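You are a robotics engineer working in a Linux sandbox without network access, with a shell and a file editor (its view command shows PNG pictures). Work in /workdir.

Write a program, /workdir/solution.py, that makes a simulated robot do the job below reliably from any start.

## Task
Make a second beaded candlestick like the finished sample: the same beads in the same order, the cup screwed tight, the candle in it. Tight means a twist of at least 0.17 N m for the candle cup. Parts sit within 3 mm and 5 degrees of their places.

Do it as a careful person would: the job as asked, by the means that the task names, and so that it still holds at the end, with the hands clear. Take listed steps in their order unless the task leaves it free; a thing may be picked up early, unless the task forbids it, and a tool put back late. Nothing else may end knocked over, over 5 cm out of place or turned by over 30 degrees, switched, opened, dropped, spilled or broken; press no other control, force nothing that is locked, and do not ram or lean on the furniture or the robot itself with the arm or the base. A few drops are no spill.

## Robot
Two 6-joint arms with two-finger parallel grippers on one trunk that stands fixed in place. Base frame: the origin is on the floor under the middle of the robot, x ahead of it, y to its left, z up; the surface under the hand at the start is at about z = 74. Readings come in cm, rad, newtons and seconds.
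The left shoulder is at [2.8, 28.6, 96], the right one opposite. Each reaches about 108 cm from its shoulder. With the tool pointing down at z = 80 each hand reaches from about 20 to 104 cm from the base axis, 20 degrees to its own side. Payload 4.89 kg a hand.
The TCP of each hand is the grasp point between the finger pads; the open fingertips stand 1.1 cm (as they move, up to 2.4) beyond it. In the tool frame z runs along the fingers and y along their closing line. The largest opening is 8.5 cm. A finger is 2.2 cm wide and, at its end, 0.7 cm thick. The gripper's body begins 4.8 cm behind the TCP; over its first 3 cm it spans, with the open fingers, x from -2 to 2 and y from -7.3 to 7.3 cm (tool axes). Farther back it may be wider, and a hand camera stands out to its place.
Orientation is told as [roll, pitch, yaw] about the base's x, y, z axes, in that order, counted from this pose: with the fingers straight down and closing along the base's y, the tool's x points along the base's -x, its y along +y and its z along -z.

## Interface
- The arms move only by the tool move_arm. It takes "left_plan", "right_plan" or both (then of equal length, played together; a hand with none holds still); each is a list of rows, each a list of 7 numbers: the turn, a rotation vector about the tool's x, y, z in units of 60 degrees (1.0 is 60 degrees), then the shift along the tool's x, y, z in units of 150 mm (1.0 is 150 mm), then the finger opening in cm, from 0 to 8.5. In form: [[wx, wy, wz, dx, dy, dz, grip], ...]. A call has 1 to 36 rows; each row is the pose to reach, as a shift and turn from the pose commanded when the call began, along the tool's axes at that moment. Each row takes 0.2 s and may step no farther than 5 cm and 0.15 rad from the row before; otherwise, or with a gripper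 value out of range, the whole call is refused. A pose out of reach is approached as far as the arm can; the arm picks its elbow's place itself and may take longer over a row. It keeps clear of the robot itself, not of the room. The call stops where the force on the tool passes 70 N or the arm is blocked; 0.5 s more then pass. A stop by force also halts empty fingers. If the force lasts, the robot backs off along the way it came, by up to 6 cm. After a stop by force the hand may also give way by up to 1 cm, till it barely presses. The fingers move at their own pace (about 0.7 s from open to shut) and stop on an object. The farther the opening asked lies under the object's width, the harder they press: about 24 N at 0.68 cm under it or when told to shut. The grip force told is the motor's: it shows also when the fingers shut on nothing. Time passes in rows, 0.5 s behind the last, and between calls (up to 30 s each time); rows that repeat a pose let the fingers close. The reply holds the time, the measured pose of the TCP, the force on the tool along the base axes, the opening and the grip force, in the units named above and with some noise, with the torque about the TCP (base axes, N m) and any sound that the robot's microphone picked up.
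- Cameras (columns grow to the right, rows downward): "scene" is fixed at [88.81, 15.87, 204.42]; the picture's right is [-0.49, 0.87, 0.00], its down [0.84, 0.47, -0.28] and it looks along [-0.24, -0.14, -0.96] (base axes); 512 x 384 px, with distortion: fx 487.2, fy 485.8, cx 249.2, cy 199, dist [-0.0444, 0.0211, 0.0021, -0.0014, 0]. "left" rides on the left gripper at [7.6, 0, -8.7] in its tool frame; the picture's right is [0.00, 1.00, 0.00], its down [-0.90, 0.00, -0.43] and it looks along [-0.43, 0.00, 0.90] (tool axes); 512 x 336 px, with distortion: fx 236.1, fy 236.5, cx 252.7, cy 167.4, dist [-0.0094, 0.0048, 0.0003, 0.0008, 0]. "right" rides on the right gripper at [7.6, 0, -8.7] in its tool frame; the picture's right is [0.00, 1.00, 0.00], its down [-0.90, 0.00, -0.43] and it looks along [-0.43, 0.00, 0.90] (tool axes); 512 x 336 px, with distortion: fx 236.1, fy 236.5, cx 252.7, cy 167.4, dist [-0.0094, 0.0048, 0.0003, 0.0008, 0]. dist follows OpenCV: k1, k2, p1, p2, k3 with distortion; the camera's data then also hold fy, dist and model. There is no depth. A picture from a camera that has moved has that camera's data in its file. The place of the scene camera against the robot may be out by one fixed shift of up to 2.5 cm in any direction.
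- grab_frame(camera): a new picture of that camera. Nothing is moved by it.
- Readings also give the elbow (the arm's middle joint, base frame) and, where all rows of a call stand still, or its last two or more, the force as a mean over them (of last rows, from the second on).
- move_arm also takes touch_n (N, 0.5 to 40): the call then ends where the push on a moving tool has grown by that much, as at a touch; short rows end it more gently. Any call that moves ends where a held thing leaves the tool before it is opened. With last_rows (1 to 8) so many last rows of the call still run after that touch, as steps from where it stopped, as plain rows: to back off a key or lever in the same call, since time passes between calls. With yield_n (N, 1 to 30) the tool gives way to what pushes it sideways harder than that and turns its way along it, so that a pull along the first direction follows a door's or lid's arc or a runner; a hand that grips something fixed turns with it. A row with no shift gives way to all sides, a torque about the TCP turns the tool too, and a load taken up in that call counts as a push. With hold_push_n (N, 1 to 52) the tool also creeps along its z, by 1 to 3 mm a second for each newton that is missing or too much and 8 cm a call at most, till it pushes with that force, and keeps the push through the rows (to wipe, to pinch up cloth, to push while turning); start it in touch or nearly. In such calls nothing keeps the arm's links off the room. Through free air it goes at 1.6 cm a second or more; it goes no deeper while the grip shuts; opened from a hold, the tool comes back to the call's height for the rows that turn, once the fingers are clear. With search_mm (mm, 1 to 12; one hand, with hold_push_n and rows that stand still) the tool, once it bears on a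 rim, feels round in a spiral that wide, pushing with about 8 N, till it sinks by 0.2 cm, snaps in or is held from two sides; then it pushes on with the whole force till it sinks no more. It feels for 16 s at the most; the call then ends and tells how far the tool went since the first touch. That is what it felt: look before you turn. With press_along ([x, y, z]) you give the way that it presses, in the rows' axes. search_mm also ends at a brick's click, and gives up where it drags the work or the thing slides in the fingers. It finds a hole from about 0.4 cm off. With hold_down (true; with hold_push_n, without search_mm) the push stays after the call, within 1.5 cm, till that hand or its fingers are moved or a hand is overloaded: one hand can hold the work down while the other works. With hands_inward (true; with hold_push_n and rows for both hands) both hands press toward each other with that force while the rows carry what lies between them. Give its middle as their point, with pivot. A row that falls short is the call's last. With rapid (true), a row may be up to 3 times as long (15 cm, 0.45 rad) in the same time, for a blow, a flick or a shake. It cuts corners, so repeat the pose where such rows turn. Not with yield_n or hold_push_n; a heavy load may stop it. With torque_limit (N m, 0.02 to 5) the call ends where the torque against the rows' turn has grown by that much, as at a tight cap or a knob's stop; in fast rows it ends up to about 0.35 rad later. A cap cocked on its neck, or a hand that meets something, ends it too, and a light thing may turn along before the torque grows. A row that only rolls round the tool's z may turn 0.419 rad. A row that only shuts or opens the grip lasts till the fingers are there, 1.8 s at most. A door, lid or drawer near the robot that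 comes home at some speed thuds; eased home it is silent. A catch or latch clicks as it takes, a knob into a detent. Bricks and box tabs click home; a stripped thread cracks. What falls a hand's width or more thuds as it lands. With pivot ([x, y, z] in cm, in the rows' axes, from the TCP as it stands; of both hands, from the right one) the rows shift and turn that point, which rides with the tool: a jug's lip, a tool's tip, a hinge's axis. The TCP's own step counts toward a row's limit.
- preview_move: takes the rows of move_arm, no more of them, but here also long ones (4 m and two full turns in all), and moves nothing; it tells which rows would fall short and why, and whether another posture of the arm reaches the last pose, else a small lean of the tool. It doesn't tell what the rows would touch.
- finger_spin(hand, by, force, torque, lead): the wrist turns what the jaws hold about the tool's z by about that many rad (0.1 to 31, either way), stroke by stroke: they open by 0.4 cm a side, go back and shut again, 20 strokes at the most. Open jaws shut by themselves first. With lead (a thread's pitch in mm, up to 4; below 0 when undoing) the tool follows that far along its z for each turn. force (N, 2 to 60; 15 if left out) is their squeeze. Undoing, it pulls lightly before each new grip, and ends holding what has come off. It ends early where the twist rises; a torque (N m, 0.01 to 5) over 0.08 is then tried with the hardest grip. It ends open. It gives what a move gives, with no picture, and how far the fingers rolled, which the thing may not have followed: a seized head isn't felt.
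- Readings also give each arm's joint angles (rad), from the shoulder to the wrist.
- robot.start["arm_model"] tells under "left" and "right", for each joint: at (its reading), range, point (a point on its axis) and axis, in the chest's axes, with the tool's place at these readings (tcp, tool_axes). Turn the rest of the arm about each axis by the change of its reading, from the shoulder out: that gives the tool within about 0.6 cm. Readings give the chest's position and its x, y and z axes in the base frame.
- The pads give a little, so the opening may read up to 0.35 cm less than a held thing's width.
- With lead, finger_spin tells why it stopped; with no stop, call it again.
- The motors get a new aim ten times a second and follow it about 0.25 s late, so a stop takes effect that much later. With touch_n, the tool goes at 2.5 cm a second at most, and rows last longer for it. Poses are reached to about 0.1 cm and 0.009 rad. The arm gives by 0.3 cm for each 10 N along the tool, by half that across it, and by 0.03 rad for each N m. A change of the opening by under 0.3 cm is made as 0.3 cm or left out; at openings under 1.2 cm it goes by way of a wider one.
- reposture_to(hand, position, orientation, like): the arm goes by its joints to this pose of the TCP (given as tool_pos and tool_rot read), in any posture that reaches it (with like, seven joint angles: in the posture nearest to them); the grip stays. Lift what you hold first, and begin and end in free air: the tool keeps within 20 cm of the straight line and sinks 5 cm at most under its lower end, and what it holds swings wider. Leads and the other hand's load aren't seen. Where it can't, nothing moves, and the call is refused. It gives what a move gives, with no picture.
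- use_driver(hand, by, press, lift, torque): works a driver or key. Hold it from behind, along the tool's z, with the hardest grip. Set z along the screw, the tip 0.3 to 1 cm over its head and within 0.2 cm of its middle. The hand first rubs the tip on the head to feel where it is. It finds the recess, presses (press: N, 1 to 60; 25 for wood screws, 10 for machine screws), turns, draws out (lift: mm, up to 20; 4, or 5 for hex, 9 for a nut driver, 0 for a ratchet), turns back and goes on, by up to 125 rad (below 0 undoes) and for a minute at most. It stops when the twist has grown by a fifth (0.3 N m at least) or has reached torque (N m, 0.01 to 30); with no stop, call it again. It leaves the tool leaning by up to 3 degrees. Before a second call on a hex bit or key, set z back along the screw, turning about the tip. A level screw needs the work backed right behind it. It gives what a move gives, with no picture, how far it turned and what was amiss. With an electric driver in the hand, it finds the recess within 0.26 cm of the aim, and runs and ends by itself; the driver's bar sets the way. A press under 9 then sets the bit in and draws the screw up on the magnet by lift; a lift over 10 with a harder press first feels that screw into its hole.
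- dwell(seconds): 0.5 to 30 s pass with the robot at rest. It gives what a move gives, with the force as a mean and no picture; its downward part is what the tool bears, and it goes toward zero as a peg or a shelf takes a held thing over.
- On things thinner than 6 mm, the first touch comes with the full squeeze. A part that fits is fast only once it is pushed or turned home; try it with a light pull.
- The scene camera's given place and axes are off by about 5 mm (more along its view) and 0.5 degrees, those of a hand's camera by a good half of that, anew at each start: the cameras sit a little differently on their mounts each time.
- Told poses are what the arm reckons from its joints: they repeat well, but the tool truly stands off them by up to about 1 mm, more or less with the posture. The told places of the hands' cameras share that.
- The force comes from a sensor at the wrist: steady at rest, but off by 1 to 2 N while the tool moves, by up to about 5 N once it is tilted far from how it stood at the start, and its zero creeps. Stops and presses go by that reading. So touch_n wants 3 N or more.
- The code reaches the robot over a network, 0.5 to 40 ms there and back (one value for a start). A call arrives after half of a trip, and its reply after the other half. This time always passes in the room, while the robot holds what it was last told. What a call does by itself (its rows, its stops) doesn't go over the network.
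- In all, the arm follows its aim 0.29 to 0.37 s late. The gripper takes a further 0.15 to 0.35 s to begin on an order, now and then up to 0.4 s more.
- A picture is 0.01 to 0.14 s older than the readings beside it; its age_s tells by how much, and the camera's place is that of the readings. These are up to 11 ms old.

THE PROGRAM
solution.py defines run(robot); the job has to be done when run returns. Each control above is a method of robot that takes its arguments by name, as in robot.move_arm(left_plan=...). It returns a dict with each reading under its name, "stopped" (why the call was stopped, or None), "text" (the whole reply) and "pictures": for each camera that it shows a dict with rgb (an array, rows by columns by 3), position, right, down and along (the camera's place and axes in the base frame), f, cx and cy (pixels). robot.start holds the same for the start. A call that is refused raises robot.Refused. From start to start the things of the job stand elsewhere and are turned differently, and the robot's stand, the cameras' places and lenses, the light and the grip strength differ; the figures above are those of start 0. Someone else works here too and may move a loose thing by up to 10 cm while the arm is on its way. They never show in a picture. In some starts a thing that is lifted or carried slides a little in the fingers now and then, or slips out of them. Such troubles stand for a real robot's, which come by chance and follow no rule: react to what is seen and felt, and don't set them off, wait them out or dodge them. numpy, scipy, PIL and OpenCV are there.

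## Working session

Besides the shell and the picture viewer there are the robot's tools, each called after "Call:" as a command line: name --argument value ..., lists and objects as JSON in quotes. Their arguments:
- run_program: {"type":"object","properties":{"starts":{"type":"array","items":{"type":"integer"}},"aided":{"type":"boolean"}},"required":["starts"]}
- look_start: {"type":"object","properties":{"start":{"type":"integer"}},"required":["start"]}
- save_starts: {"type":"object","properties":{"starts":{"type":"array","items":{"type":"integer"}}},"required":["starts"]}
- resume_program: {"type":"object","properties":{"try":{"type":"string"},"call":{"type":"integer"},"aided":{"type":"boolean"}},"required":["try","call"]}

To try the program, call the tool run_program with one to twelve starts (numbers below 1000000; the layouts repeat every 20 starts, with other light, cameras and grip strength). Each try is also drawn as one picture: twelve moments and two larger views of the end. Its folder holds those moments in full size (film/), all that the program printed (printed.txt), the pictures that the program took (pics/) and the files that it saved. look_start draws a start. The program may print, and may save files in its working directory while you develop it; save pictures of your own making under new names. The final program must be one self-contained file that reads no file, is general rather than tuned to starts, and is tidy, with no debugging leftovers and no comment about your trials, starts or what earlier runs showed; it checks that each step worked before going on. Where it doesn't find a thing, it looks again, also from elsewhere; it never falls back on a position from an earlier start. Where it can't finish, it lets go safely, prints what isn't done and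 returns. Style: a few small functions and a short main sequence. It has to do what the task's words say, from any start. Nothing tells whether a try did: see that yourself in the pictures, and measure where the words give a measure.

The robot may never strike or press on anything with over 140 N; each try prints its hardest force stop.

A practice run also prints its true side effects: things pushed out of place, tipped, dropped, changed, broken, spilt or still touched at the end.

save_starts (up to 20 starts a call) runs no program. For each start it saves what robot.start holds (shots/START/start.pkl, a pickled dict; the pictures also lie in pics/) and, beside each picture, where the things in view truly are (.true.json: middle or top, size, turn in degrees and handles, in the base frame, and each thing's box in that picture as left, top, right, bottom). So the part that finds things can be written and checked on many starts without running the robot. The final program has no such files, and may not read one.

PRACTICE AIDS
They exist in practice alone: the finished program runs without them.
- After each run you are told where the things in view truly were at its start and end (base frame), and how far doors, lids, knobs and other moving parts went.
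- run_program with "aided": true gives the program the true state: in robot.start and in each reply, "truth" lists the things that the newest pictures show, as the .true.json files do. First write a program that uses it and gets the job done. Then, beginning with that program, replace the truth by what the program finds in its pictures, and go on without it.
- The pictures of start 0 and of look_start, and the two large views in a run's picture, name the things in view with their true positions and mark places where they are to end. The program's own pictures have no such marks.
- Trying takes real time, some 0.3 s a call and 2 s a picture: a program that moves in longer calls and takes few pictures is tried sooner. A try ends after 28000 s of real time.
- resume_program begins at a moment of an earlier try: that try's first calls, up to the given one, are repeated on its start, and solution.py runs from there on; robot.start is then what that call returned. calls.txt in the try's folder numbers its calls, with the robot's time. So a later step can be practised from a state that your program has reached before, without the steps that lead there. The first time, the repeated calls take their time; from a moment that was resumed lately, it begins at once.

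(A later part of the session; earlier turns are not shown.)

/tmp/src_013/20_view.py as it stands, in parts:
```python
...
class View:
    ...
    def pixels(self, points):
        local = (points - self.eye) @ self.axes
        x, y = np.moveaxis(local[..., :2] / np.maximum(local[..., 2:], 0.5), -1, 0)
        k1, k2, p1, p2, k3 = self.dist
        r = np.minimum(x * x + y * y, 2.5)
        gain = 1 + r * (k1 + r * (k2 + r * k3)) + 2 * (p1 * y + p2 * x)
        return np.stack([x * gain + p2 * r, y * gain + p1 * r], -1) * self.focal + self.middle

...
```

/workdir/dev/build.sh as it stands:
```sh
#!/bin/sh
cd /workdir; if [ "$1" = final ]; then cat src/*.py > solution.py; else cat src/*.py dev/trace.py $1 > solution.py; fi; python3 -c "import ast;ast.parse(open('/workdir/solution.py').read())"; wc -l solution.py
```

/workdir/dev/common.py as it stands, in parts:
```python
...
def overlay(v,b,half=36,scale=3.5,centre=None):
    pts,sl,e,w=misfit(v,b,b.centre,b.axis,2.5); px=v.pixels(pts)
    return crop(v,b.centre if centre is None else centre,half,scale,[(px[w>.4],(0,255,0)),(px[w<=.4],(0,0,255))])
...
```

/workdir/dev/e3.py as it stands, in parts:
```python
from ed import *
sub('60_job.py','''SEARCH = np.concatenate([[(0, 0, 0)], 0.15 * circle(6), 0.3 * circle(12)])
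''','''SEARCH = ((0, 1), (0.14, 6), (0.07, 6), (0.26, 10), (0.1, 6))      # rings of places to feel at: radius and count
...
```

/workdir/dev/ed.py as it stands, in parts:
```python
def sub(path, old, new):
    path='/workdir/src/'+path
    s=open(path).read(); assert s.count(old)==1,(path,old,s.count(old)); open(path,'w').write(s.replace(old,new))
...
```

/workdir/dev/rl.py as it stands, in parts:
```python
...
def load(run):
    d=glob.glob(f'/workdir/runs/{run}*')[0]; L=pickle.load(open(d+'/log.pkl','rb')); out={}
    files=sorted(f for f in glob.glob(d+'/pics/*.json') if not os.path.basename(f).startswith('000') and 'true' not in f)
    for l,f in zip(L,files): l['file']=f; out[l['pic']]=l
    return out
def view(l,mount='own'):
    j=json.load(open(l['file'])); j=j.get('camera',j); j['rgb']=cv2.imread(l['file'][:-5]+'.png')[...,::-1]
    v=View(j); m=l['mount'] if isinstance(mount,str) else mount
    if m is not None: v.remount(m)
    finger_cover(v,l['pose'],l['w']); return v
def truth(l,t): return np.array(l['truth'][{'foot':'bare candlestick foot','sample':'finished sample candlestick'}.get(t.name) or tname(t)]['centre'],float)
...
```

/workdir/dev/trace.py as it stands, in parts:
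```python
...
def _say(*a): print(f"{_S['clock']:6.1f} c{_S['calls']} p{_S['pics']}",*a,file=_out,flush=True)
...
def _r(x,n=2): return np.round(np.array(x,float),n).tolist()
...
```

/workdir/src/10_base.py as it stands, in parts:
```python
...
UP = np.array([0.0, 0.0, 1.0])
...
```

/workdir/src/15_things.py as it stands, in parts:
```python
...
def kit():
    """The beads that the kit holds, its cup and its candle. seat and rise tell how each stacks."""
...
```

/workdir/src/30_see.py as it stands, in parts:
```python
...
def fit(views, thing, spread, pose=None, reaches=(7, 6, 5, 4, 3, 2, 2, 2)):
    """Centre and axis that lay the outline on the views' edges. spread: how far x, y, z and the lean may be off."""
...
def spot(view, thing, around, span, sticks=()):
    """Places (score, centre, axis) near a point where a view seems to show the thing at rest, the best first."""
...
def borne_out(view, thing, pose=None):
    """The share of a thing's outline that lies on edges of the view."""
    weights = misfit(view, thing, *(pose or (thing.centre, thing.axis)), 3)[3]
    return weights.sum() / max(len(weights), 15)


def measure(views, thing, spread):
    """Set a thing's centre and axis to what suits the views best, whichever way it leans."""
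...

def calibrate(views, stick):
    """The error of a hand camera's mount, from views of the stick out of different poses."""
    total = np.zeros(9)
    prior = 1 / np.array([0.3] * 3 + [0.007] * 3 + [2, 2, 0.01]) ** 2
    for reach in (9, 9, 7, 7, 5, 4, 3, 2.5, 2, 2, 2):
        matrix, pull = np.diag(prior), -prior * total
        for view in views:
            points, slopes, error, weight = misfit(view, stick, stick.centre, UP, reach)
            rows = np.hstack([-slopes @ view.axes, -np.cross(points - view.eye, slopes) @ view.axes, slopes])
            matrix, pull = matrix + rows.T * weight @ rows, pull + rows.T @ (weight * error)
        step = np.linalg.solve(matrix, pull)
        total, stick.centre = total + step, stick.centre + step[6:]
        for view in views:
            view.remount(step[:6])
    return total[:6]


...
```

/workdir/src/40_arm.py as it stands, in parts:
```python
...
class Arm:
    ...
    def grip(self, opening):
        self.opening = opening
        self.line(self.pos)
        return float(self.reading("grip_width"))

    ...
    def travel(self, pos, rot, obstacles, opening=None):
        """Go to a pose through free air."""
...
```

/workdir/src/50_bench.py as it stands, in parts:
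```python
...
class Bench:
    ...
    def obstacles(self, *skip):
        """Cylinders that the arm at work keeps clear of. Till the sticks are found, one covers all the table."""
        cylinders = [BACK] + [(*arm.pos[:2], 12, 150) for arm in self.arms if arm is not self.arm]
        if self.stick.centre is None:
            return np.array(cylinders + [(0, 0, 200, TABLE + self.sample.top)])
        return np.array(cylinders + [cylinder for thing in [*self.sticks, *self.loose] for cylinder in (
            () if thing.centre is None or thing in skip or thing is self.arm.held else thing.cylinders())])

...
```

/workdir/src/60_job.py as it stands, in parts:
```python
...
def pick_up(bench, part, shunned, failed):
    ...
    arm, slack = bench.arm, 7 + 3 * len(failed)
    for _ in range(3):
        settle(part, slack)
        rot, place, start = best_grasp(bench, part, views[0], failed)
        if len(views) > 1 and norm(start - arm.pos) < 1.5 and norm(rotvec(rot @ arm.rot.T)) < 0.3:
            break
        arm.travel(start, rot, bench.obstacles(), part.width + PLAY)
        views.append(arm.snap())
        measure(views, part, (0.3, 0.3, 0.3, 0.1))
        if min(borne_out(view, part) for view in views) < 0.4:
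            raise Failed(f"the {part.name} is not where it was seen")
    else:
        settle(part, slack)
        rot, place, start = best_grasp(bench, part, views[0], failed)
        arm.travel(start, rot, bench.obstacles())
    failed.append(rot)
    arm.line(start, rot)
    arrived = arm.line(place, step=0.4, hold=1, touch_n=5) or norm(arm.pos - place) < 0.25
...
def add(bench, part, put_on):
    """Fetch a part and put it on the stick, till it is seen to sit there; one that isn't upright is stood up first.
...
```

```bash
cd /workdir; for s in 541 543 552 559 557; do echo == $s; grep -B5 "check_hold FAILED" runs/024_start$s/notes.txt | cut -c1-230; done; for s in 550 553 556; do echo == $s; grep -B3 -A1 "pick_up FAILED" runs/024_start$s/notes.txt | cut -c1-200; done; grep -h "heard\|STOP" runs/024_*/notes.txt | cut -c18-100 | sort | awk '{$1="";print}' | sort | uniq -c | sort -rn | head; cat dev/rl.py
```

```text
== 541
 150.8 c90 p30 locate ('left', 'yellow small bead [37.1, 68.55, 75.01] tilt 2.0 err [-0.0, -0.05, 0.11] true tilt 0', np.float64(1.18), 0.96)
 150.8 c90 p30 best_grasp ('yaw 98 pitch 0 off', [0.0, 0.0, 1.66])
 153.7 c92 p31 measure ('yellow small bead [37.11, 68.56, 74.9] tilt 2.1 err [0.01, -0.04, -0.0] true tilt 0', [0.95, 0.74])
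 153.7 c92 p31 best_grasp ('yaw 98 pitch 0 off', [0.0, 0.0, 1.66])
 161.4 c97 p32 pick_up ('yellow small bead [37.11, 68.63, 74.9] tilt 0.1 err [-0.09, 0.53, -3.7] true tilt 8', 'offset', [-0.04, -0.04, 1.62], 'stem', [-0.0, 0.0, -1.0], 2.2)
 165.0 c99 p33 check_hold FAILED the yellow small bead has slid in the fingers
== 543
 196.9 c109 p37 locate ('right', 'white barrel bead [43.54, -6.02, 75.84] tilt 1.6 err [-0.06, 0.08, -0.06] true tilt 0', np.float64(0.8), 0.97)
 196.9 c109 p37 best_grasp ('yaw -45 pitch 0 off', [0.0, 0.0, 1.64])
 200.8 c111 p38 measure ('white barrel bead [43.54, -6.02, 75.85] tilt 1.7 err [-0.06, 0.08, -0.05] true tilt 0', [0.95, 0.84])
 200.8 c111 p38 best_grasp ('yaw -45 pitch 0 off', [0.0, 0.0, 1.64])
 208.4 c116 p39 pick_up ('white barrel bead [43.6, -6.08, 75.87] tilt 0.0 err [-0.0, 0.02, -4.13] true tilt 0', 'offset', [-0.09, 0.0, 1.62], 'stem', [0.0, 0.0, -1.0], 2.32)
 212.3 c118 p40 check_hold FAILED the white barrel bead has slid in the fingers
== 552
 313.4 c175 p55 locate ('right', 'purple round bead [54.57, -2.19, 75.72] tilt 0.6 err [-0.03, 0.21, -0.08] true tilt 0', np.float64(1.19), 0.79)
 313.4 c175 p55 best_grasp ('yaw 7 pitch 0 off', [0.0, 0.0, 1.61])
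 315.9 c177 p56 measure ('purple round bead [54.56, -2.23, 75.92] tilt 1.2 err [-0.04, 0.17, 0.12] true tilt 0', [0.76, 0.67])
 315.9 c177 p56 best_grasp ('yaw 7 pitch 0 off', [0.0, 0.0, 1.61])
 323.7 c182 p57 pick_up ('purple round bead [54.58, -2.28, 75.94] tilt 0.0 err [0.08, 0.02, -3.96] true tilt 13', 'offset', [0.04, 0.07, 1.57], 'stem', [0.0, -0.01, -1.0], 2.84)
 327.2 c184 p58 check_hold FAILED the purple round bead has slid in the fingers
== 559
 213.5 c123 p41 locate ('right', 'white barrel bead [37.49, -30.19, 75.31] tilt 2.0 err [0.09, -0.19, 0.01] true tilt 180', np.float64(0.99), 0.92)
 213.5 c123 p41 best_grasp ('yaw -0 pitch 0 off', [0.0, 0.0, 1.64])
 215.8 c125 p42 measure ('white barrel bead [37.5, -30.18, 75.19] tilt 2.1 err [0.1, -0.18, -0.11] true tilt 180', [0.9, 0.88])
 215.8 c125 p42 best_grasp ('yaw -0 pitch 0 off', [0.0, 0.0, 1.64])
 223.8 c130 p43 pick_up ('white barrel bead [37.49, -30.29, 75.26] tilt 0.1 err [0.09, -0.09, -4.14] true tilt 179', 'offset', [-0.0, -0.13, 1.63], 'stem', [0.0, 0.0, -1.0], 2.3)
 227.2 c132 p44 check_hold FAILED the white barrel bead has slid in the fingers
== 557
 806.3 c475 p110 best_grasp ('yaw 7 pitch 0 off', [0.0, 0.0, 2.36])
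 809.3 c477 p111 measure ('cup [62.98, 10.24, 75.81] tilt 2.3 err [-0.12, 0.04, 0.01] true tilt 0', [0.71, 0.65])
 809.3 c477 p111 best_grasp ('yaw -0 pitch 0 off', [0.0, 0.0, 2.36])
 818.7 c482 p112 pick_up ('cup [62.94, 10.28, 75.81] tilt 1.0 err [-0.06, 0.08, -3.99] true tilt 0', 'offset', [0.02, 0.1, 2.35], 'stem', [0.01, 0.0, -1.0], 2.87)
 822.8 c484 p113 check_hold ([0.02, -0.02, -0.09], 0.66)
 824.9 c486 p114 check_hold FAILED the cup has slid in the fingers
== 550
 145.4 c76 p27 locate ('left', 'teal round bead [92.51, 38.85, 75.49] tilt 2.3 err [0.01, -0.15, 0.29] true tilt 0', np.float64(1.16), 0.84)
 145.4 c76 p27 best_grasp ('yaw 82 pitch 0 off', [0.0, 0.0, 1.61])
 147.6 c78 p28 measure ('teal round bead [92.51, 38.86, 75.43] tilt 2.2 err [-2.09, -9.54, 0.23] true tilt 0', [0.84, 0.03])
 147.6 c78 p28 pick_up FAILED the teal round bead is not where it was seen
 154.7 c82 p30 locate ('left', 'teal round bead [94.67, 48.22, 75.51] tilt 2.6 err [0.07, -0.18, 0.31] true tilt 0', np.float64(0.62), 0.93)
== 553
 158.3 c84 p30 locate ('left', 'yellow small bead [76.32, -0.43, 75.11] tilt 4.0 err [-0.08, -0.03, 0.21] true tilt 0', np.float64(1.13), 0.93)
 158.3 c84 p30 best_grasp ('yaw 53 pitch 0 off', [0.0, 0.0, 1.66])
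 162.1 c86 p31 measure ('yellow small bead [76.33, -0.44, 74.98] tilt 4.0 err [-0.87, 8.96, 0.08] true tilt 0', [0.92, 0.07])
 162.1 c86 p31 pick_up FAILED the yellow small bead is not where it was seen
 177.1 c91 p33 locate ('right', 'yellow small bead [77.37, -9.49, 75.08] tilt 2.5 err [0.17, -0.09, 0.18] true tilt 0', np.float64(1.16), 0.94)
== 556
 186.4 c104 p34 locate ('left', 'yellow small bead [80.1, 12.04, 75.52] tilt 3.3 err [-0.1, 0.24, 0.02] true tilt 0', np.float64(1.21), 0.88)
 186.4 c104 p34 best_grasp ('yaw -45 pitch 0 off', [0.55, 0.0, 1.66])
 189.0 c106 p35 measure ('yellow small bead [80.09, 12.04, 75.71] tilt 4.5 err [-0.11, 0.24, 0.21] true tilt 0', [0.88, 0.24])
 189.0 c106 p35 pick_up FAILED the yellow small bead is not where it was seen
 204.8 c112 p37 locate ('right', 'yellow small bead [80.24, 11.71, 75.65] tilt 2.4 err [0.04, -0.09, 0.15] true tilt 0', np.float64(1.2), 0.87)
--
 403.7 c227 p69 locate ('left', 'orange small bead [88.56, 30.79, 74.94] tilt 1.8 err [-0.14, 0.19, 0.04] true tilt 0', np.float64(0.88), 0.9)
 403.7 c227 p69 best_grasp ('yaw 7 pitch 0 off', [0.0, 0.0, 1.66])
 406.2 c229 p70 measure ('orange small bead [88.56, 30.81, 75.07] tilt 2.7 err [-0.14, 0.21, 0.17] true tilt 0', [0.81, 0.35])
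 406.2 c229 p70 pick_up FAILED the orange small bead is not where it was seen
 413.8 c233 p72 locate ('left', 'orange small bead [88.55, 30.54, 74.95] tilt 1.1 err [-0.15, -0.06, 0.05] true tilt 0', np.float64(0.95), 0.92)
 413.8 c233 p72 best_grasp ('yaw 68 pitch 0 off', [0.0, 0.0, 1.66])
 416.7 c235 p73 measure ('orange small bead [88.55, 30.54, 74.92] tilt 1.7 err [-0.15, -0.06, 0.02] true tilt 0', [0.92, 0.18])
 416.7 c235 p73 pick_up FAILED the orange small bead is not where it was seen
 428.4 c240 p75 locate ('left', 'orange small bead [88.89, 30.5, 74.95] tilt 1.8 err [0.19, -0.1, 0.05] true tilt 0', np.float64(0.91), 0.98)
     24  finger_spin the twist at the wrist rose to the torque asked for
     17  thud
from common import *
import os
def load(run):
    d=glob.glob(f'/workdir/runs/{run}*')[0]; L=pickle.load(open(d+'/log.pkl','rb')); out={}
    files=sorted(f for f in glob.glob(d+'/pics/*.json') if not os.path.basename(f).startswith('000') and 'true' not in f)
    for l,f in zip(L,files): l['file']=f; out[l['pic']]=l
    return out
def view(l,mount='own'):
    j=json.load(open(l['file'])); j=j.get('camera',j); j['rgb']=cv2.imread(l['file'][:-5]+'.png')[...,::-1]
    v=View(j); m=l['mount'] if isinstance(mount,str) else mount
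    if m is not None: v.remount(m)
    finger_cover(v,l['pose'],l['w']); return v
def truth(l,t): return np.array(l['truth'][{'foot':'bare candlestick foot','sample':'finished sample candlestick'}.get(t.name) or tname(t)]['centre'],float)
def stick_at(l):
    b,cup,candle=kit(); s=Stick('foot'); s.centre=truth(l,s)*(1,1,0)+74*UP
    for p in [b[k] for k in(0,3,6,9,2,4,7,1)]+[cup,candle]:
        if tname(p) in l['truth'] and norm(truth(l,p)-s.centre-UP*s.seat(p))<.5: s.add(p)
        else: return s,p
    return s,None
def full(v,things,reach=3):
    im=v.rgb[...,::-1].clip(0,255).astype(np.uint8).copy()
    for b in things:
        pts,sl,e,w=misfit(v,b,b.centre,b.axis,reach)
        for q,x in zip(v.pixels(pts),w): cv2.circle(im,tuple(q.round().astype(int)),1,(0,255,0) if x>.4 else (0,0,255),-1)
    return im
```

```bash
cd /workdir/dev && cat > t17.py <<'EOF'
from rl import *
cases=[('024_start557',24,3),('024_start557',41,6),('024_start557',86,7),('024_start556',35,6),('024_start556',70,7),('024_start556',73,7)]
ims=[]
for run,k,b in cases:
    L=load(run); part=kit()[0][b]; col=[]
    for kk in (k-1,k):
        l=L[kk]; v=view(l); part.centre=truth(l,part); part.axis=UP
        col.append(overlay(v,part,40,2.6)); print(run,kk,l['cam'],np.round(l['mount'],3),v.pixels(part.centre).round())
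    ims.append(np.vstack(col))
cv2.imwrite('/tmp/a.png',np.hstack(ims))
EOF
python3 t17.py; grep calibrate ../runs/024*/notes.txt | cut -c1-200
```

```text
024_start557 23 left [-0.095 -0.033  0.456 -0.007  0.002 -0.002] [256.  74.]
024_start557 24 left [-0.095 -0.033  0.456 -0.007  0.002 -0.002] [254. 173.]
024_start557 40 left [-0.095 -0.033  0.456 -0.007  0.002 -0.002] [254.  77.]
024_start557 41 left [-0.095 -0.033  0.456 -0.007  0.002 -0.002] [254. 176.]
024_start557 85 left [-0.095 -0.033  0.456 -0.007  0.002 -0.002] [256.  77.]
024_start557 86 left [-0.095 -0.033  0.456 -0.007  0.002 -0.002] [254. 175.]
024_start556 34 left [ 0.272 -0.091  0.453 -0.007 -0.012 -0.01 ] [256.  82.]
024_start556 35 left [ 0.272 -0.091  0.453 -0.007 -0.012 -0.01 ] [251. 172.]
024_start556 69 left [ 0.272 -0.091  0.453 -0.007 -0.012 -0.01 ] [255.  78.]
024_start556 70 left [ 0.272 -0.091  0.453 -0.007 -0.012 -0.01 ] [248. 177.]
024_start556 72 left [ 0.272 -0.091  0.453 -0.007 -0.012 -0.01 ] [254.  80.]
024_start556 73 left [ 0.272 -0.091  0.453 -0.007 -0.012 -0.01 ] [249. 178.]
../runs/024_start541/notes.txt:  35.9 c18 p8 calibrate ('left', [-0.168, 0.052, 0.131, -0.002, 0.002, -0.001], 'foot [41.96, 36.94, 74.01] tilt 0.0 err [0.06, -0.06] true tilt 0')
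../runs/024_start542/notes.txt:  39.5 c17 p7 calibrate ('right', [0.48, 0.421, -0.124, -0.0, -0.001, 0.003], 'foot [64.36, -1.19, 74.0] tilt 0.0 err [-0.14, 0.01] true tilt 0')
../runs/024_start542/notes.txt: 138.2 c72 p25 calibrate ('left', [-0.173, 0.037, 0.161, 0.002, -0.001, 0.0], 'foot [64.51, -1.2, 74.01] tilt 0.0 err [0.01, 0.0] true tilt 0')
../runs/024_start543/notes.txt:  38.3 c17 p7 calibrate ('right', [0.401, 0.302, 0.203, -0.003, -0.002, 0.003], 'foot [67.11, -1.03, 74.0] tilt 0.0 err [-0.09, 0.07] true tilt 0')
../runs/024_start543/notes.txt: 108.5 c56 p21 calibrate ('left', [-0.096, 0.109, 0.602, -0.002, 0.006, -0.002], 'foot [67.21, -1.14, 74.01] tilt 0.0 err [0.01, -0.04] true tilt 0')
../runs/024_start545/notes.txt:  38.0 c17 p7 calibrate ('right', [0.011, 0.365, -0.512, 0.002, 0.005, 0.0], 'foot [63.28, 6.39, 74.0] tilt 0.0 err [-0.02, 0.09] true tilt 0')
../runs/024_start545/notes.txt:  97.4 c48 p18 calibrate ('left', [-0.191, -0.019, -0.357, -0.003, 0.002, -0.003], 'foot [63.33, 6.34, 74.0] tilt 0.0 err [0.03, 0.04] true tilt 0')
../runs/024_start548/notes.txt:  33.7 c16 p7 calibrate ('left', [-0.029, -0.038, 0.378, 0.003, 0.004, 0.0], 'foot [47.46, 36.05, 74.01] tilt 0.0 err [0.06, -0.05] true tilt 0')
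../runs/024_start550/notes.txt:  39.6 c17 p7 calibrate ('right', [-0.111, 0.001, 0.382, 0.004, -0.001, -0.003], 'foot [68.13, 11.36, 74.0] tilt 0.0 err [-0.17, -0.04] true tilt 0')
../runs/024_start550/notes.txt:  72.5 c32 p14 calibrate ('left', [-0.302, 0.118, -0.188, 0.003, 0.003, -0.005], 'foot [68.23, 11.31, 74.01] tilt 0.0 err [-0.07, -0.09] true tilt 0')
../runs/024_start552/notes.txt:  39.3 c17 p7 calibrate ('right', [0.461, 0.07, -0.138, -0.002, -0.005, 0.004], 'foot [73.35, -0.44, 74.0] tilt 0.0 err [-0.05, 0.06] true tilt 0')
../runs/024_start552/notes.txt: 110.4 c56 p21 calibrate ('left', [-0.086, -0.157, -0.265, 0.006, 0.003, -0.001], 'foot [73.39, -0.43, 74.01] tilt 0.0 err [-0.01, 0.07] true tilt 0')
../runs/024_start553/notes.txt:  40.0 c17 p7 calibrate ('right', [-0.09, -0.012, 0.561, -0.001, -0.001, -0.002], 'foot [60.59, 0.92, 74.01] tilt 0.0 err [0.09, -0.08] true tilt 0')
../runs/024_start553/notes.txt: 112.1 c56 p21 calibrate ('left', [0.146, 0.099, 0.262, 0.002, 0.004, 0.0], 'foot [60.39, 1.02, 74.01] tilt 0.0 err [-0.11, 0.02] true tilt 0')
../runs/024_start555/notes.txt:  27.7 c15 p7 calibrate ('right', [0.018, -0.066, -0.41, 0.002, -0.0, 0.002], 'foot [62.93, -8.82, 74.0] tilt 0.0 err [-0.07, -0.02] true tilt 0')
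../runs/024_start555/notes.txt:  96.8 c54 p21 calibrate ('left', [0.009, -0.056, 0.051, -0.001, 0.001, -0.002], 'foot [63.04, -8.77, 74.01] tilt 0.0 err [0.04, 0.03] true tilt 0')
../runs/024_start556/notes.txt:  39.2 c17 p7 calibrate ('right', [-0.174, -0.001, -0.193, -0.003, 0.003, -0.005], 'foot [75.91, -1.22, 74.01] tilt 0.0 err [0.01, -0.02] true tilt 0')
../runs/024_start556/notes.txt: 111.0 c56 p21 calibrate ('left', [0.272, -0.091, 0.453, -0.007, -0.012, -0.01], 'foot [75.8, -1.18, 74.01] tilt 0.0 err [-0.1, 0.02] true tilt 0')
../runs/024_start557/notes.txt:  40.6 c17 p7 calibrate ('right', [0.19, 0.152, 0.115, 0.001, 0.001, -0.001], 'foot [79.21, 3.02, 74.0] tilt 0.0 err [0.01, 0.12] true tilt 0')
../runs/024_start557/notes.txt:  73.3 c32 p14 calibrate ('left', [-0.095, -0.033, 0.456, -0.007, 0.002, -0.002], 'foot [79.27, 3.0, 74.01] tilt 0.0 err [0.07, 0.1] true tilt 0')
../runs/024_start559/notes.txt:  28.7 c15 p7 calibrate ('right', [-0.009, -0.008, -0.308, 0.002, -0.0, -0.004], 'foot [59.34, -9.0, 74.0] tilt 0.0 err [0.04, -0.2] true tilt 0')
../runs/024_start559/notes.txt: 124.9 c70 p25 calibrate ('left', [-0.102, 0.269, 0.028, 0.001, 0.007, 0.005], 'foot [59.26, -8.86, 74.01] tilt 0.0 err [-0.04, -0.06] true tilt 0')
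```

View /tmp/a.png

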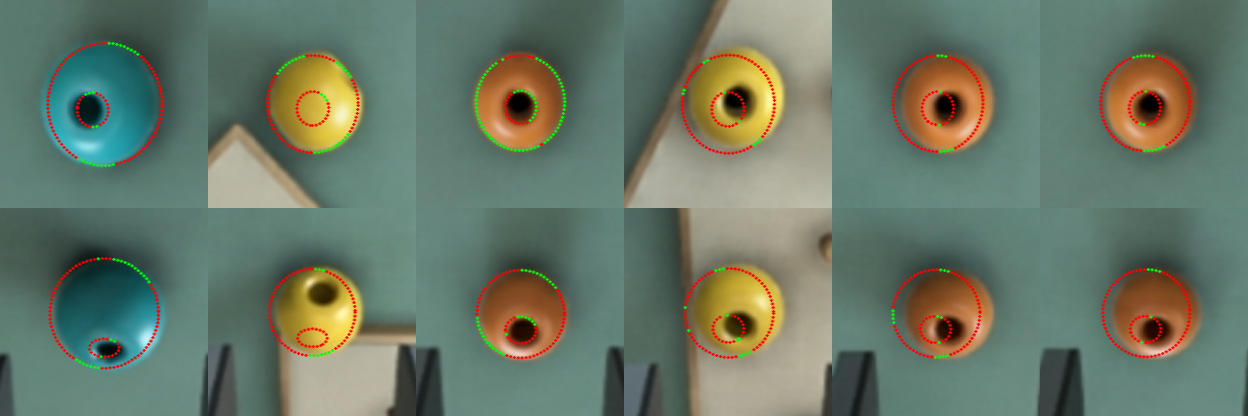

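```bash
cd /workdir/dev && cat > t18.py <<'EOF'
from rl import *
import re
P=[];N=[]
for d in sorted(glob.glob('/workdir/runs/024_*'))+sorted(glob.glob('/workdir/runs/014_*')):
    L=load(d.split('/')[-1]); lines=open(d+'/notes.txt').read().split('\n')
    for i,line in enumerate(lines):
        m=re.search(r" p(\d+) measure \('(.*?) \[(.*?)\] tilt (\S+) err \[(.*?)\] true tilt (\d+).*\[(.*)\]\)",line)
        if not m: continue
        bo=eval('['+m[7]+']')
        if min(bo)>.6: continue
        k=int(m[1]); vs=[view(L[j]) for j in range(k-len(bo)+1,k+1)]
        b,cup,candle=kit(); part=[p for p in b+[cup,candle] if p.name==m[2]][0]
        sp=spot(vs[0],part,np.array(eval(m[3])),4)
        _,part.centre,part.axis=sp[0]; measure(vs[:1],part,(.4,.4,.3,.1)); t1=np.degrees(np.arccos(min(part.axis[2],1)))
        measure(vs,part,(.3,.3,.3,.1))
        f=fit(vs[-1:],part,(.2,.2,.2,.02))
        print(d[-3:],m[2][:12],'err',m[5],'tilt',round(t1),m[4],m[6],bo,'own',round(borne_out(vs[-1],part,f),2),round(norm(f[0]-part.centre),2))
EOF
python3 t18.py
```

```text
542 black disc b err -0.05, 0.07, -0.16 tilt 10 15.2 16 [0.65, 0.59] own 0.59 0.02
550 teal round b err -2.09, -9.54, 0.23 tilt 2 2.2 0 [0.84, 0.03] own 0.03 0.07
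553 yellow small err -0.87, 8.96, 0.08 tilt 4 4.0 0 [0.92, 0.07] own 0.15 0.05
556 teal round b err -0.19, 0.22, 0.16 tilt 3 3.4 0 [0.87, 0.51] own 0.76 0.07
556 yellow small err -0.11, 0.24, 0.21 tilt 3 4.5 0 [0.88, 0.24] own 0.82 0.16
556 orange small err -0.14, 0.21, 0.17 tilt 2 2.7 0 [0.81, 0.35] own 0.93 0.13
556 orange small err -0.15, -0.06, 0.02 tilt 1 1.7 0 [0.92, 0.18] own 0.75 0.17
557 teal round b err 0.11, -0.03, 0.05 tilt 2 47.8 0 [0.76, 0.27] own 0.66 0.25
557 teal round b err 0.1, -0.04, 0.07 tilt 2 47.5 0 [0.77, 0.27] own 0.74 0.24
557 yellow small err -0.04, 0.09, 0.01 tilt 76 78.8 81 [0.81, 0.35] own 0.76 0.12
557 pink disc be err -0.1, 0.12, -0.02 tilt 2 1.6 0 [0.88, 0.57] own 0.77 0.11
557 orange small err 0.02, -0.03, 0.02 tilt 2 3.3 0 [0.86, 0.28] own 0.74 0.09
557 white disc b err 0.05, 0.07, 0.04 tilt 0 1.3 0 [0.92, 0.6] own 0.67 0.12
557 cup err 0.04, 0.19, -0.18 tilt 101 101.8 102 [0.52, 0.45] own 0.65 0.4
557 cup err 0.13, -0.12, 0.33 tilt 102 99.9 102 [0.52, 0.52] own 0.64 0.12
559 black disc b err 0.08, -0.19, -0.08 tilt 11 19.5 15 [0.65, 0.56] own 0.62 0.09
559 purple round err 0.07, -0.26, 0.08 tilt 3 2.1 180 [0.79, 0.58] own 0.71 0.05
520 black disc b err 0.06, -0.06, 0.19 tilt 2 4.0 0 [0.79, 0.59] own 0.66 0.13
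520 cup err 0.04, -0.04, 0.1 tilt 102 102.3 102 [0.63, 0.54] own 0.64 0.12
520 cup err 0.11, -0.13, -0.07 tilt 102 103.1 102 [0.68, 0.57] own 0.59 0.02
522 black disc b err -0.05, -0.03, -0.07 tilt 12 16.4 16 [0.65, 0.57] own 0.59 0.02
522 white disc b err -3.95, 7.36, 0.01 tilt 1 1.1 0 [0.96, 0.03] own 0.04 0.08
524 purple round err 0.31, -7.99, 0.24 tilt 2 2.0 0 [0.9, 0.01] own 0.01 0.03
526 cup err 0.02, 0.06, 0.09 tilt 102 102.3 102 [0.59, 0.6] own 0.69 0.21
526 cup err 0.05, -0.02, -0.01 tilt 102 100.4 102 [0.64, 0.55] own 0.59 0.01
526 cup err -0.03, 0.06, -0.06 tilt 101 98.5 102 [0.59, 0.53] own 0.53 0.14
531 cup err 0.0, -0.02, 0.01 tilt 101 102.2 102 [0.57, 0.48] own 0.64 0.28
531 cup err -0.01, 0.03, 0.05 tilt 101 101.1 102 [0.55, 0.58] own 0.6 0.04
531 cup err -0.02, 0.03, -0.08 tilt 102 102.8 102 [0.6, 0.51] own 0.49 0.11
535 teal round b err -5.38, 0.24, 0.19 tilt 3 2.9 0 [0.9, 0.02] own 0.03 0.02
538 black disc b err 0.06, -0.43, -0.13 tilt 4 32.3 0 [0.48, 0.3] own 0.72 0.22
538 cup err -0.08, 0.13, -0.14 tilt 101 101.8 102 [0.57, 0.59] own 0.61 0.25
538 cup err -0.16, 0.03, 0.05 tilt 99 99.4 102 [0.57, 0.42] own 0.45 0.07
538 cup err -0.07, 0.04, -0.05 tilt 100 100.0 102 [0.54, 0.53] own 0.51 0.16
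```

```bash
cd /workdir/dev && cat > t19.py <<'EOF'
from rl import *
import re,copy
def measure2(views, thing, spread):
    pose = fit(views, thing, spread)
    own = [fit([view], thing, (0.2, 0.2, 0.2, 0.02), pose)[0] for view in views]
    thing.centre = np.mean(own, 0)
    for view, centre in zip(views, own):
        view.eye = view.eye + thing.centre - centre
    measure(views,thing,spread)
R=[]
for d in (sorted(glob.glob('/workdir/runs/024_*'))+sorted(glob.glob('/workdir/runs/014_*')))[int(sys.argv[1])::2]:
    L=load(d.split('/')[-1]); lines=open(d+'/notes.txt').read().split('\n')
    for i,line in enumerate(lines):
        m=re.search(r" p(\d+) measure \('(.*?) \[(.*?)\] tilt (\S+) err \[(.*?)\] true tilt (\d+).*\[(.*)\]\)",line)
        if not m: continue
        bo=eval('['+m[7]+']')
        if min(bo)<.1 or norm(eval(m[5]))>3: continue
        k=int(m[1]); vs=[view(L[j]) for j in range(k-len(bo)+1,k+1)]
        b,cup,candle=kit(); part=[p for p in b+[cup,candle] if p.name==m[2]][0]
        sp=spot(vs[0],part,np.array(eval(m[3])),4)
        _,part.centre,part.axis=sp[0]; measure(vs[:1],part,(.4,.4,.3,.1)); p0=part.centre,part.axis
        tt=float(m[6]); tt=min(tt,180-tt) if part.is_bead else tt
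        row=[d[-3:],m[2],tt]
        for f in(measure,measure2):
            part.centre,part.axis=p0; f(vs,part,(.3,.3,.3,.1))
            e=part.centre-truth(L[k],part)
            row+=[np.degrees(np.arccos(min(part.axis[2],1)))-tt,norm(e[:2]),e[2],min(borne_out(v,part) for v in vs)]
        R.append(row)
pickle.dump(R,open(f'/tmp/t19_{sys.argv[1]}.pkl','wb'))
EOF
(OMP_NUM_THREADS=1 python3 t19.py 0 & OMP_NUM_THREADS=1 python3 t19.py 1; wait); python3 - <<'EOF'
import pickle,numpy as np
R=sum((pickle.load(open(f'/tmp/t19_{i}.pkl','rb')) for i in(0,1)),[])
A=np.array([r[3:] for r in R]); print(len(A))
for o in(0,4): print('tilt',np.percentile(abs(A[:,o]),[50,90,99,100]).round(1),'xy',np.percentile(A[:,o+1],[50,90,100]).round(2),'z',np.percentile(abs(A[:,o+2]),[50,90,99,100]).round(2),'bo',np.percentile(A[:,o+3],[0,1,10,50]).round(2))
for r in R:
    if max(abs(r[3]),abs(r[7]))>6 or max(abs(r[5]),abs(r[9]))>.28: print(r[:3],np.round(r[3:],2))
EOF
```

```text
311
tilt [ 1.9  3.5  8.1 49. ] xy [0.08 0.18 0.29] z [0.08 0.17 0.24 0.46] bo [0.15 0.25 0.62 0.75]
tilt [1.9 3.5 7.4 7.7] xy [0.09 0.18 0.32] z [0.08 0.18 0.29 0.36] bo [0.45 0.55 0.67 0.8 ]
['543', 'black disc bead', 0.0] [6.89 0.14 0.17 0.69 6.73 0.14 0.16 0.7 ]
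['543', 'orange small bead', 62.0] [-6.07  0.07  0.13  0.87 -6.06  0.07  0.14  0.87]
['557', 'teal round bead', 0.0] [48.97  0.1   0.13  0.24  1.65  0.05  0.14  0.77]
['557', 'yellow small bead', 81.0] [-2.33  0.12  0.46  0.7  -3.88  0.14  0.29  0.82]
['557', 'cup', 102.0] [-2.09  0.18  0.33  0.52 -1.8   0.2   0.19  0.59]
['520', 'black disc bead', 0.0] [7.78 0.11 0.11 0.64 7.36 0.11 0.13 0.64]
['520', 'black disc bead', 0.0] [7.86 0.11 0.12 0.64 7.7  0.11 0.13 0.64]
['522', 'black disc bead', 0.0] [7.55 0.12 0.1  0.72 6.84 0.12 0.09 0.73]
['525', 'black disc bead', 0.0] [8.17 0.15 0.12 0.69 7.23 0.17 0.08 0.72]
['542', 'black disc bead', 0.0] [8.01 0.14 0.03 0.69 7.45 0.14 0.05 0.74]
['545', 'black disc bead', 0.0] [8.53 0.1  0.14 0.67 7.69 0.12 0.09 0.74]
['550', 'teal round bead', 40.0] [0.55 0.13 0.17 0.81 0.07 0.14 0.29 0.9 ]
['559', 'black disc bead', 15.0] [ 4.44  0.21 -0.08  0.56  0.33  0.21 -0.36  0.65]
['559', 'black disc bead', 0.0] [6.91 0.16 0.1  0.74 6.52 0.15 0.12 0.74]
['534', 'teal round bead', 0.0] [2.5  0.06 0.24 0.8  2.51 0.07 0.3  0.84]
['538', 'black disc bead', 0.0] [8.55 0.27 0.12 0.26 7.45 0.24 0.15 0.74]
```

```bash
cd /workdir/dev && cat > e4.py <<'EOF'
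from ed import *
sub('30_see.py','''def calibrate(views''','''def reconcile(views, thing):
    """Shift views from different poses by the millimetre or two by which they disagree on a thing's place."""
    pose = fit(views, thing, (0.3, 0.3, 0.3, 0.1))
    centres = [fit([view], thing, (0.2, 0.2, 0.2, 0.02), pose)[0] for view in views]
    thing.centre = np.mean(centres, 0)
    for view, centre in zip(views, centres):
        view.eye = view.eye + thing.centre - centre


def calibrate(views''')
sub('60_job.py','''        measure(views, part, (0.3, 0.3, 0.3, 0.1))
        if min(borne_out(view, part) for view in views) < 0.4:''','''        reconcile(views, part)
        measure(views, part, (0.3, 0.3, 0.3, 0.1))
        if min(borne_out(view, part) for view in views) < 0.35:''')
EOF
python3 e4.py; cat > drop.py <<'EOF'


# ------------------------------------------------ dev: forced drops
_D={'done':set(),'rng':None}
_aim=aim
def aim(bench):
    arm,part=bench.arm,bench.arm.held
    if _D['rng'] is None:
        _D['rng']=np.random.default_rng(int(abs(bench.stick.centre[0])*1e4)); r=_D['rng']
        _D['which']={bench.beads[k].name for k in r.choice([0,3,6,9,2,4,7,1],2,replace=False)}|{str(r.choice(['cup','candle']))}
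        _say('will drop',_D['which'])
    if part.name in _D['which'] and part.name not in _D['done']:
        _D['done'].add(part.name); share=_D['rng'].choice([0,0.1,0.3,0.6])
        goal=bench.stick.centre+(bench.stick.top+9)*UP
        pos=arm.pos+share*(goal-arm.pos)
        try: arm.travel(pos,arm.rot,bench.obstacles())
        except Failed: pass
        _say('DROP',part.name,share,_r(arm.pos))
        held,arm.held=arm.held,None
        arm.grip(part.width+1.5); arm.grip(0); arm.held=held
    return _aim(bench)
EOF
cd ..; dev/build.sh dev/drop.py; OMP_NUM_THREADS=1 python3 dev/fake.py 4 | tail; grep "DROP\|FAILED\|will" /tmp/fake/4/notes.txt
```

```text
1271 solution.py
Trying again: the pink disc bead slipped out of the fingers.
Trying again: the white disc bead slipped out of the fingers.
Trying again: the cup slipped out of the fingers.
Trying again: the cup was not gripped.
The candlestick is finished.
4 stack 10 clock 686 cpu 40 pics 101 calls 349
  46.6 c31 p13 will drop {'cup', 'pink disc bead', 'white disc bead'}
 174.7 c128 p41 DROP pink disc bead 0.3 [76.97, 35.1, 86.76]
 178.6 c131 p41 aim FAILED the pink disc bead slipped out of the fingers
 298.1 c218 p67 DROP white disc bead 0.3 [70.26, 27.76, 87.18]
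 301.8 c221 p67 aim FAILED the white disc bead slipped out of the fingers
 358.5 c260 p79 DROP cup 0.6 [54.94, 17.4, 93.78]
 362.0 c263 p79 aim FAILED the cup slipped out of the fingers
 379.8 c274 p82 pick_up FAILED the cup was not gripped
```

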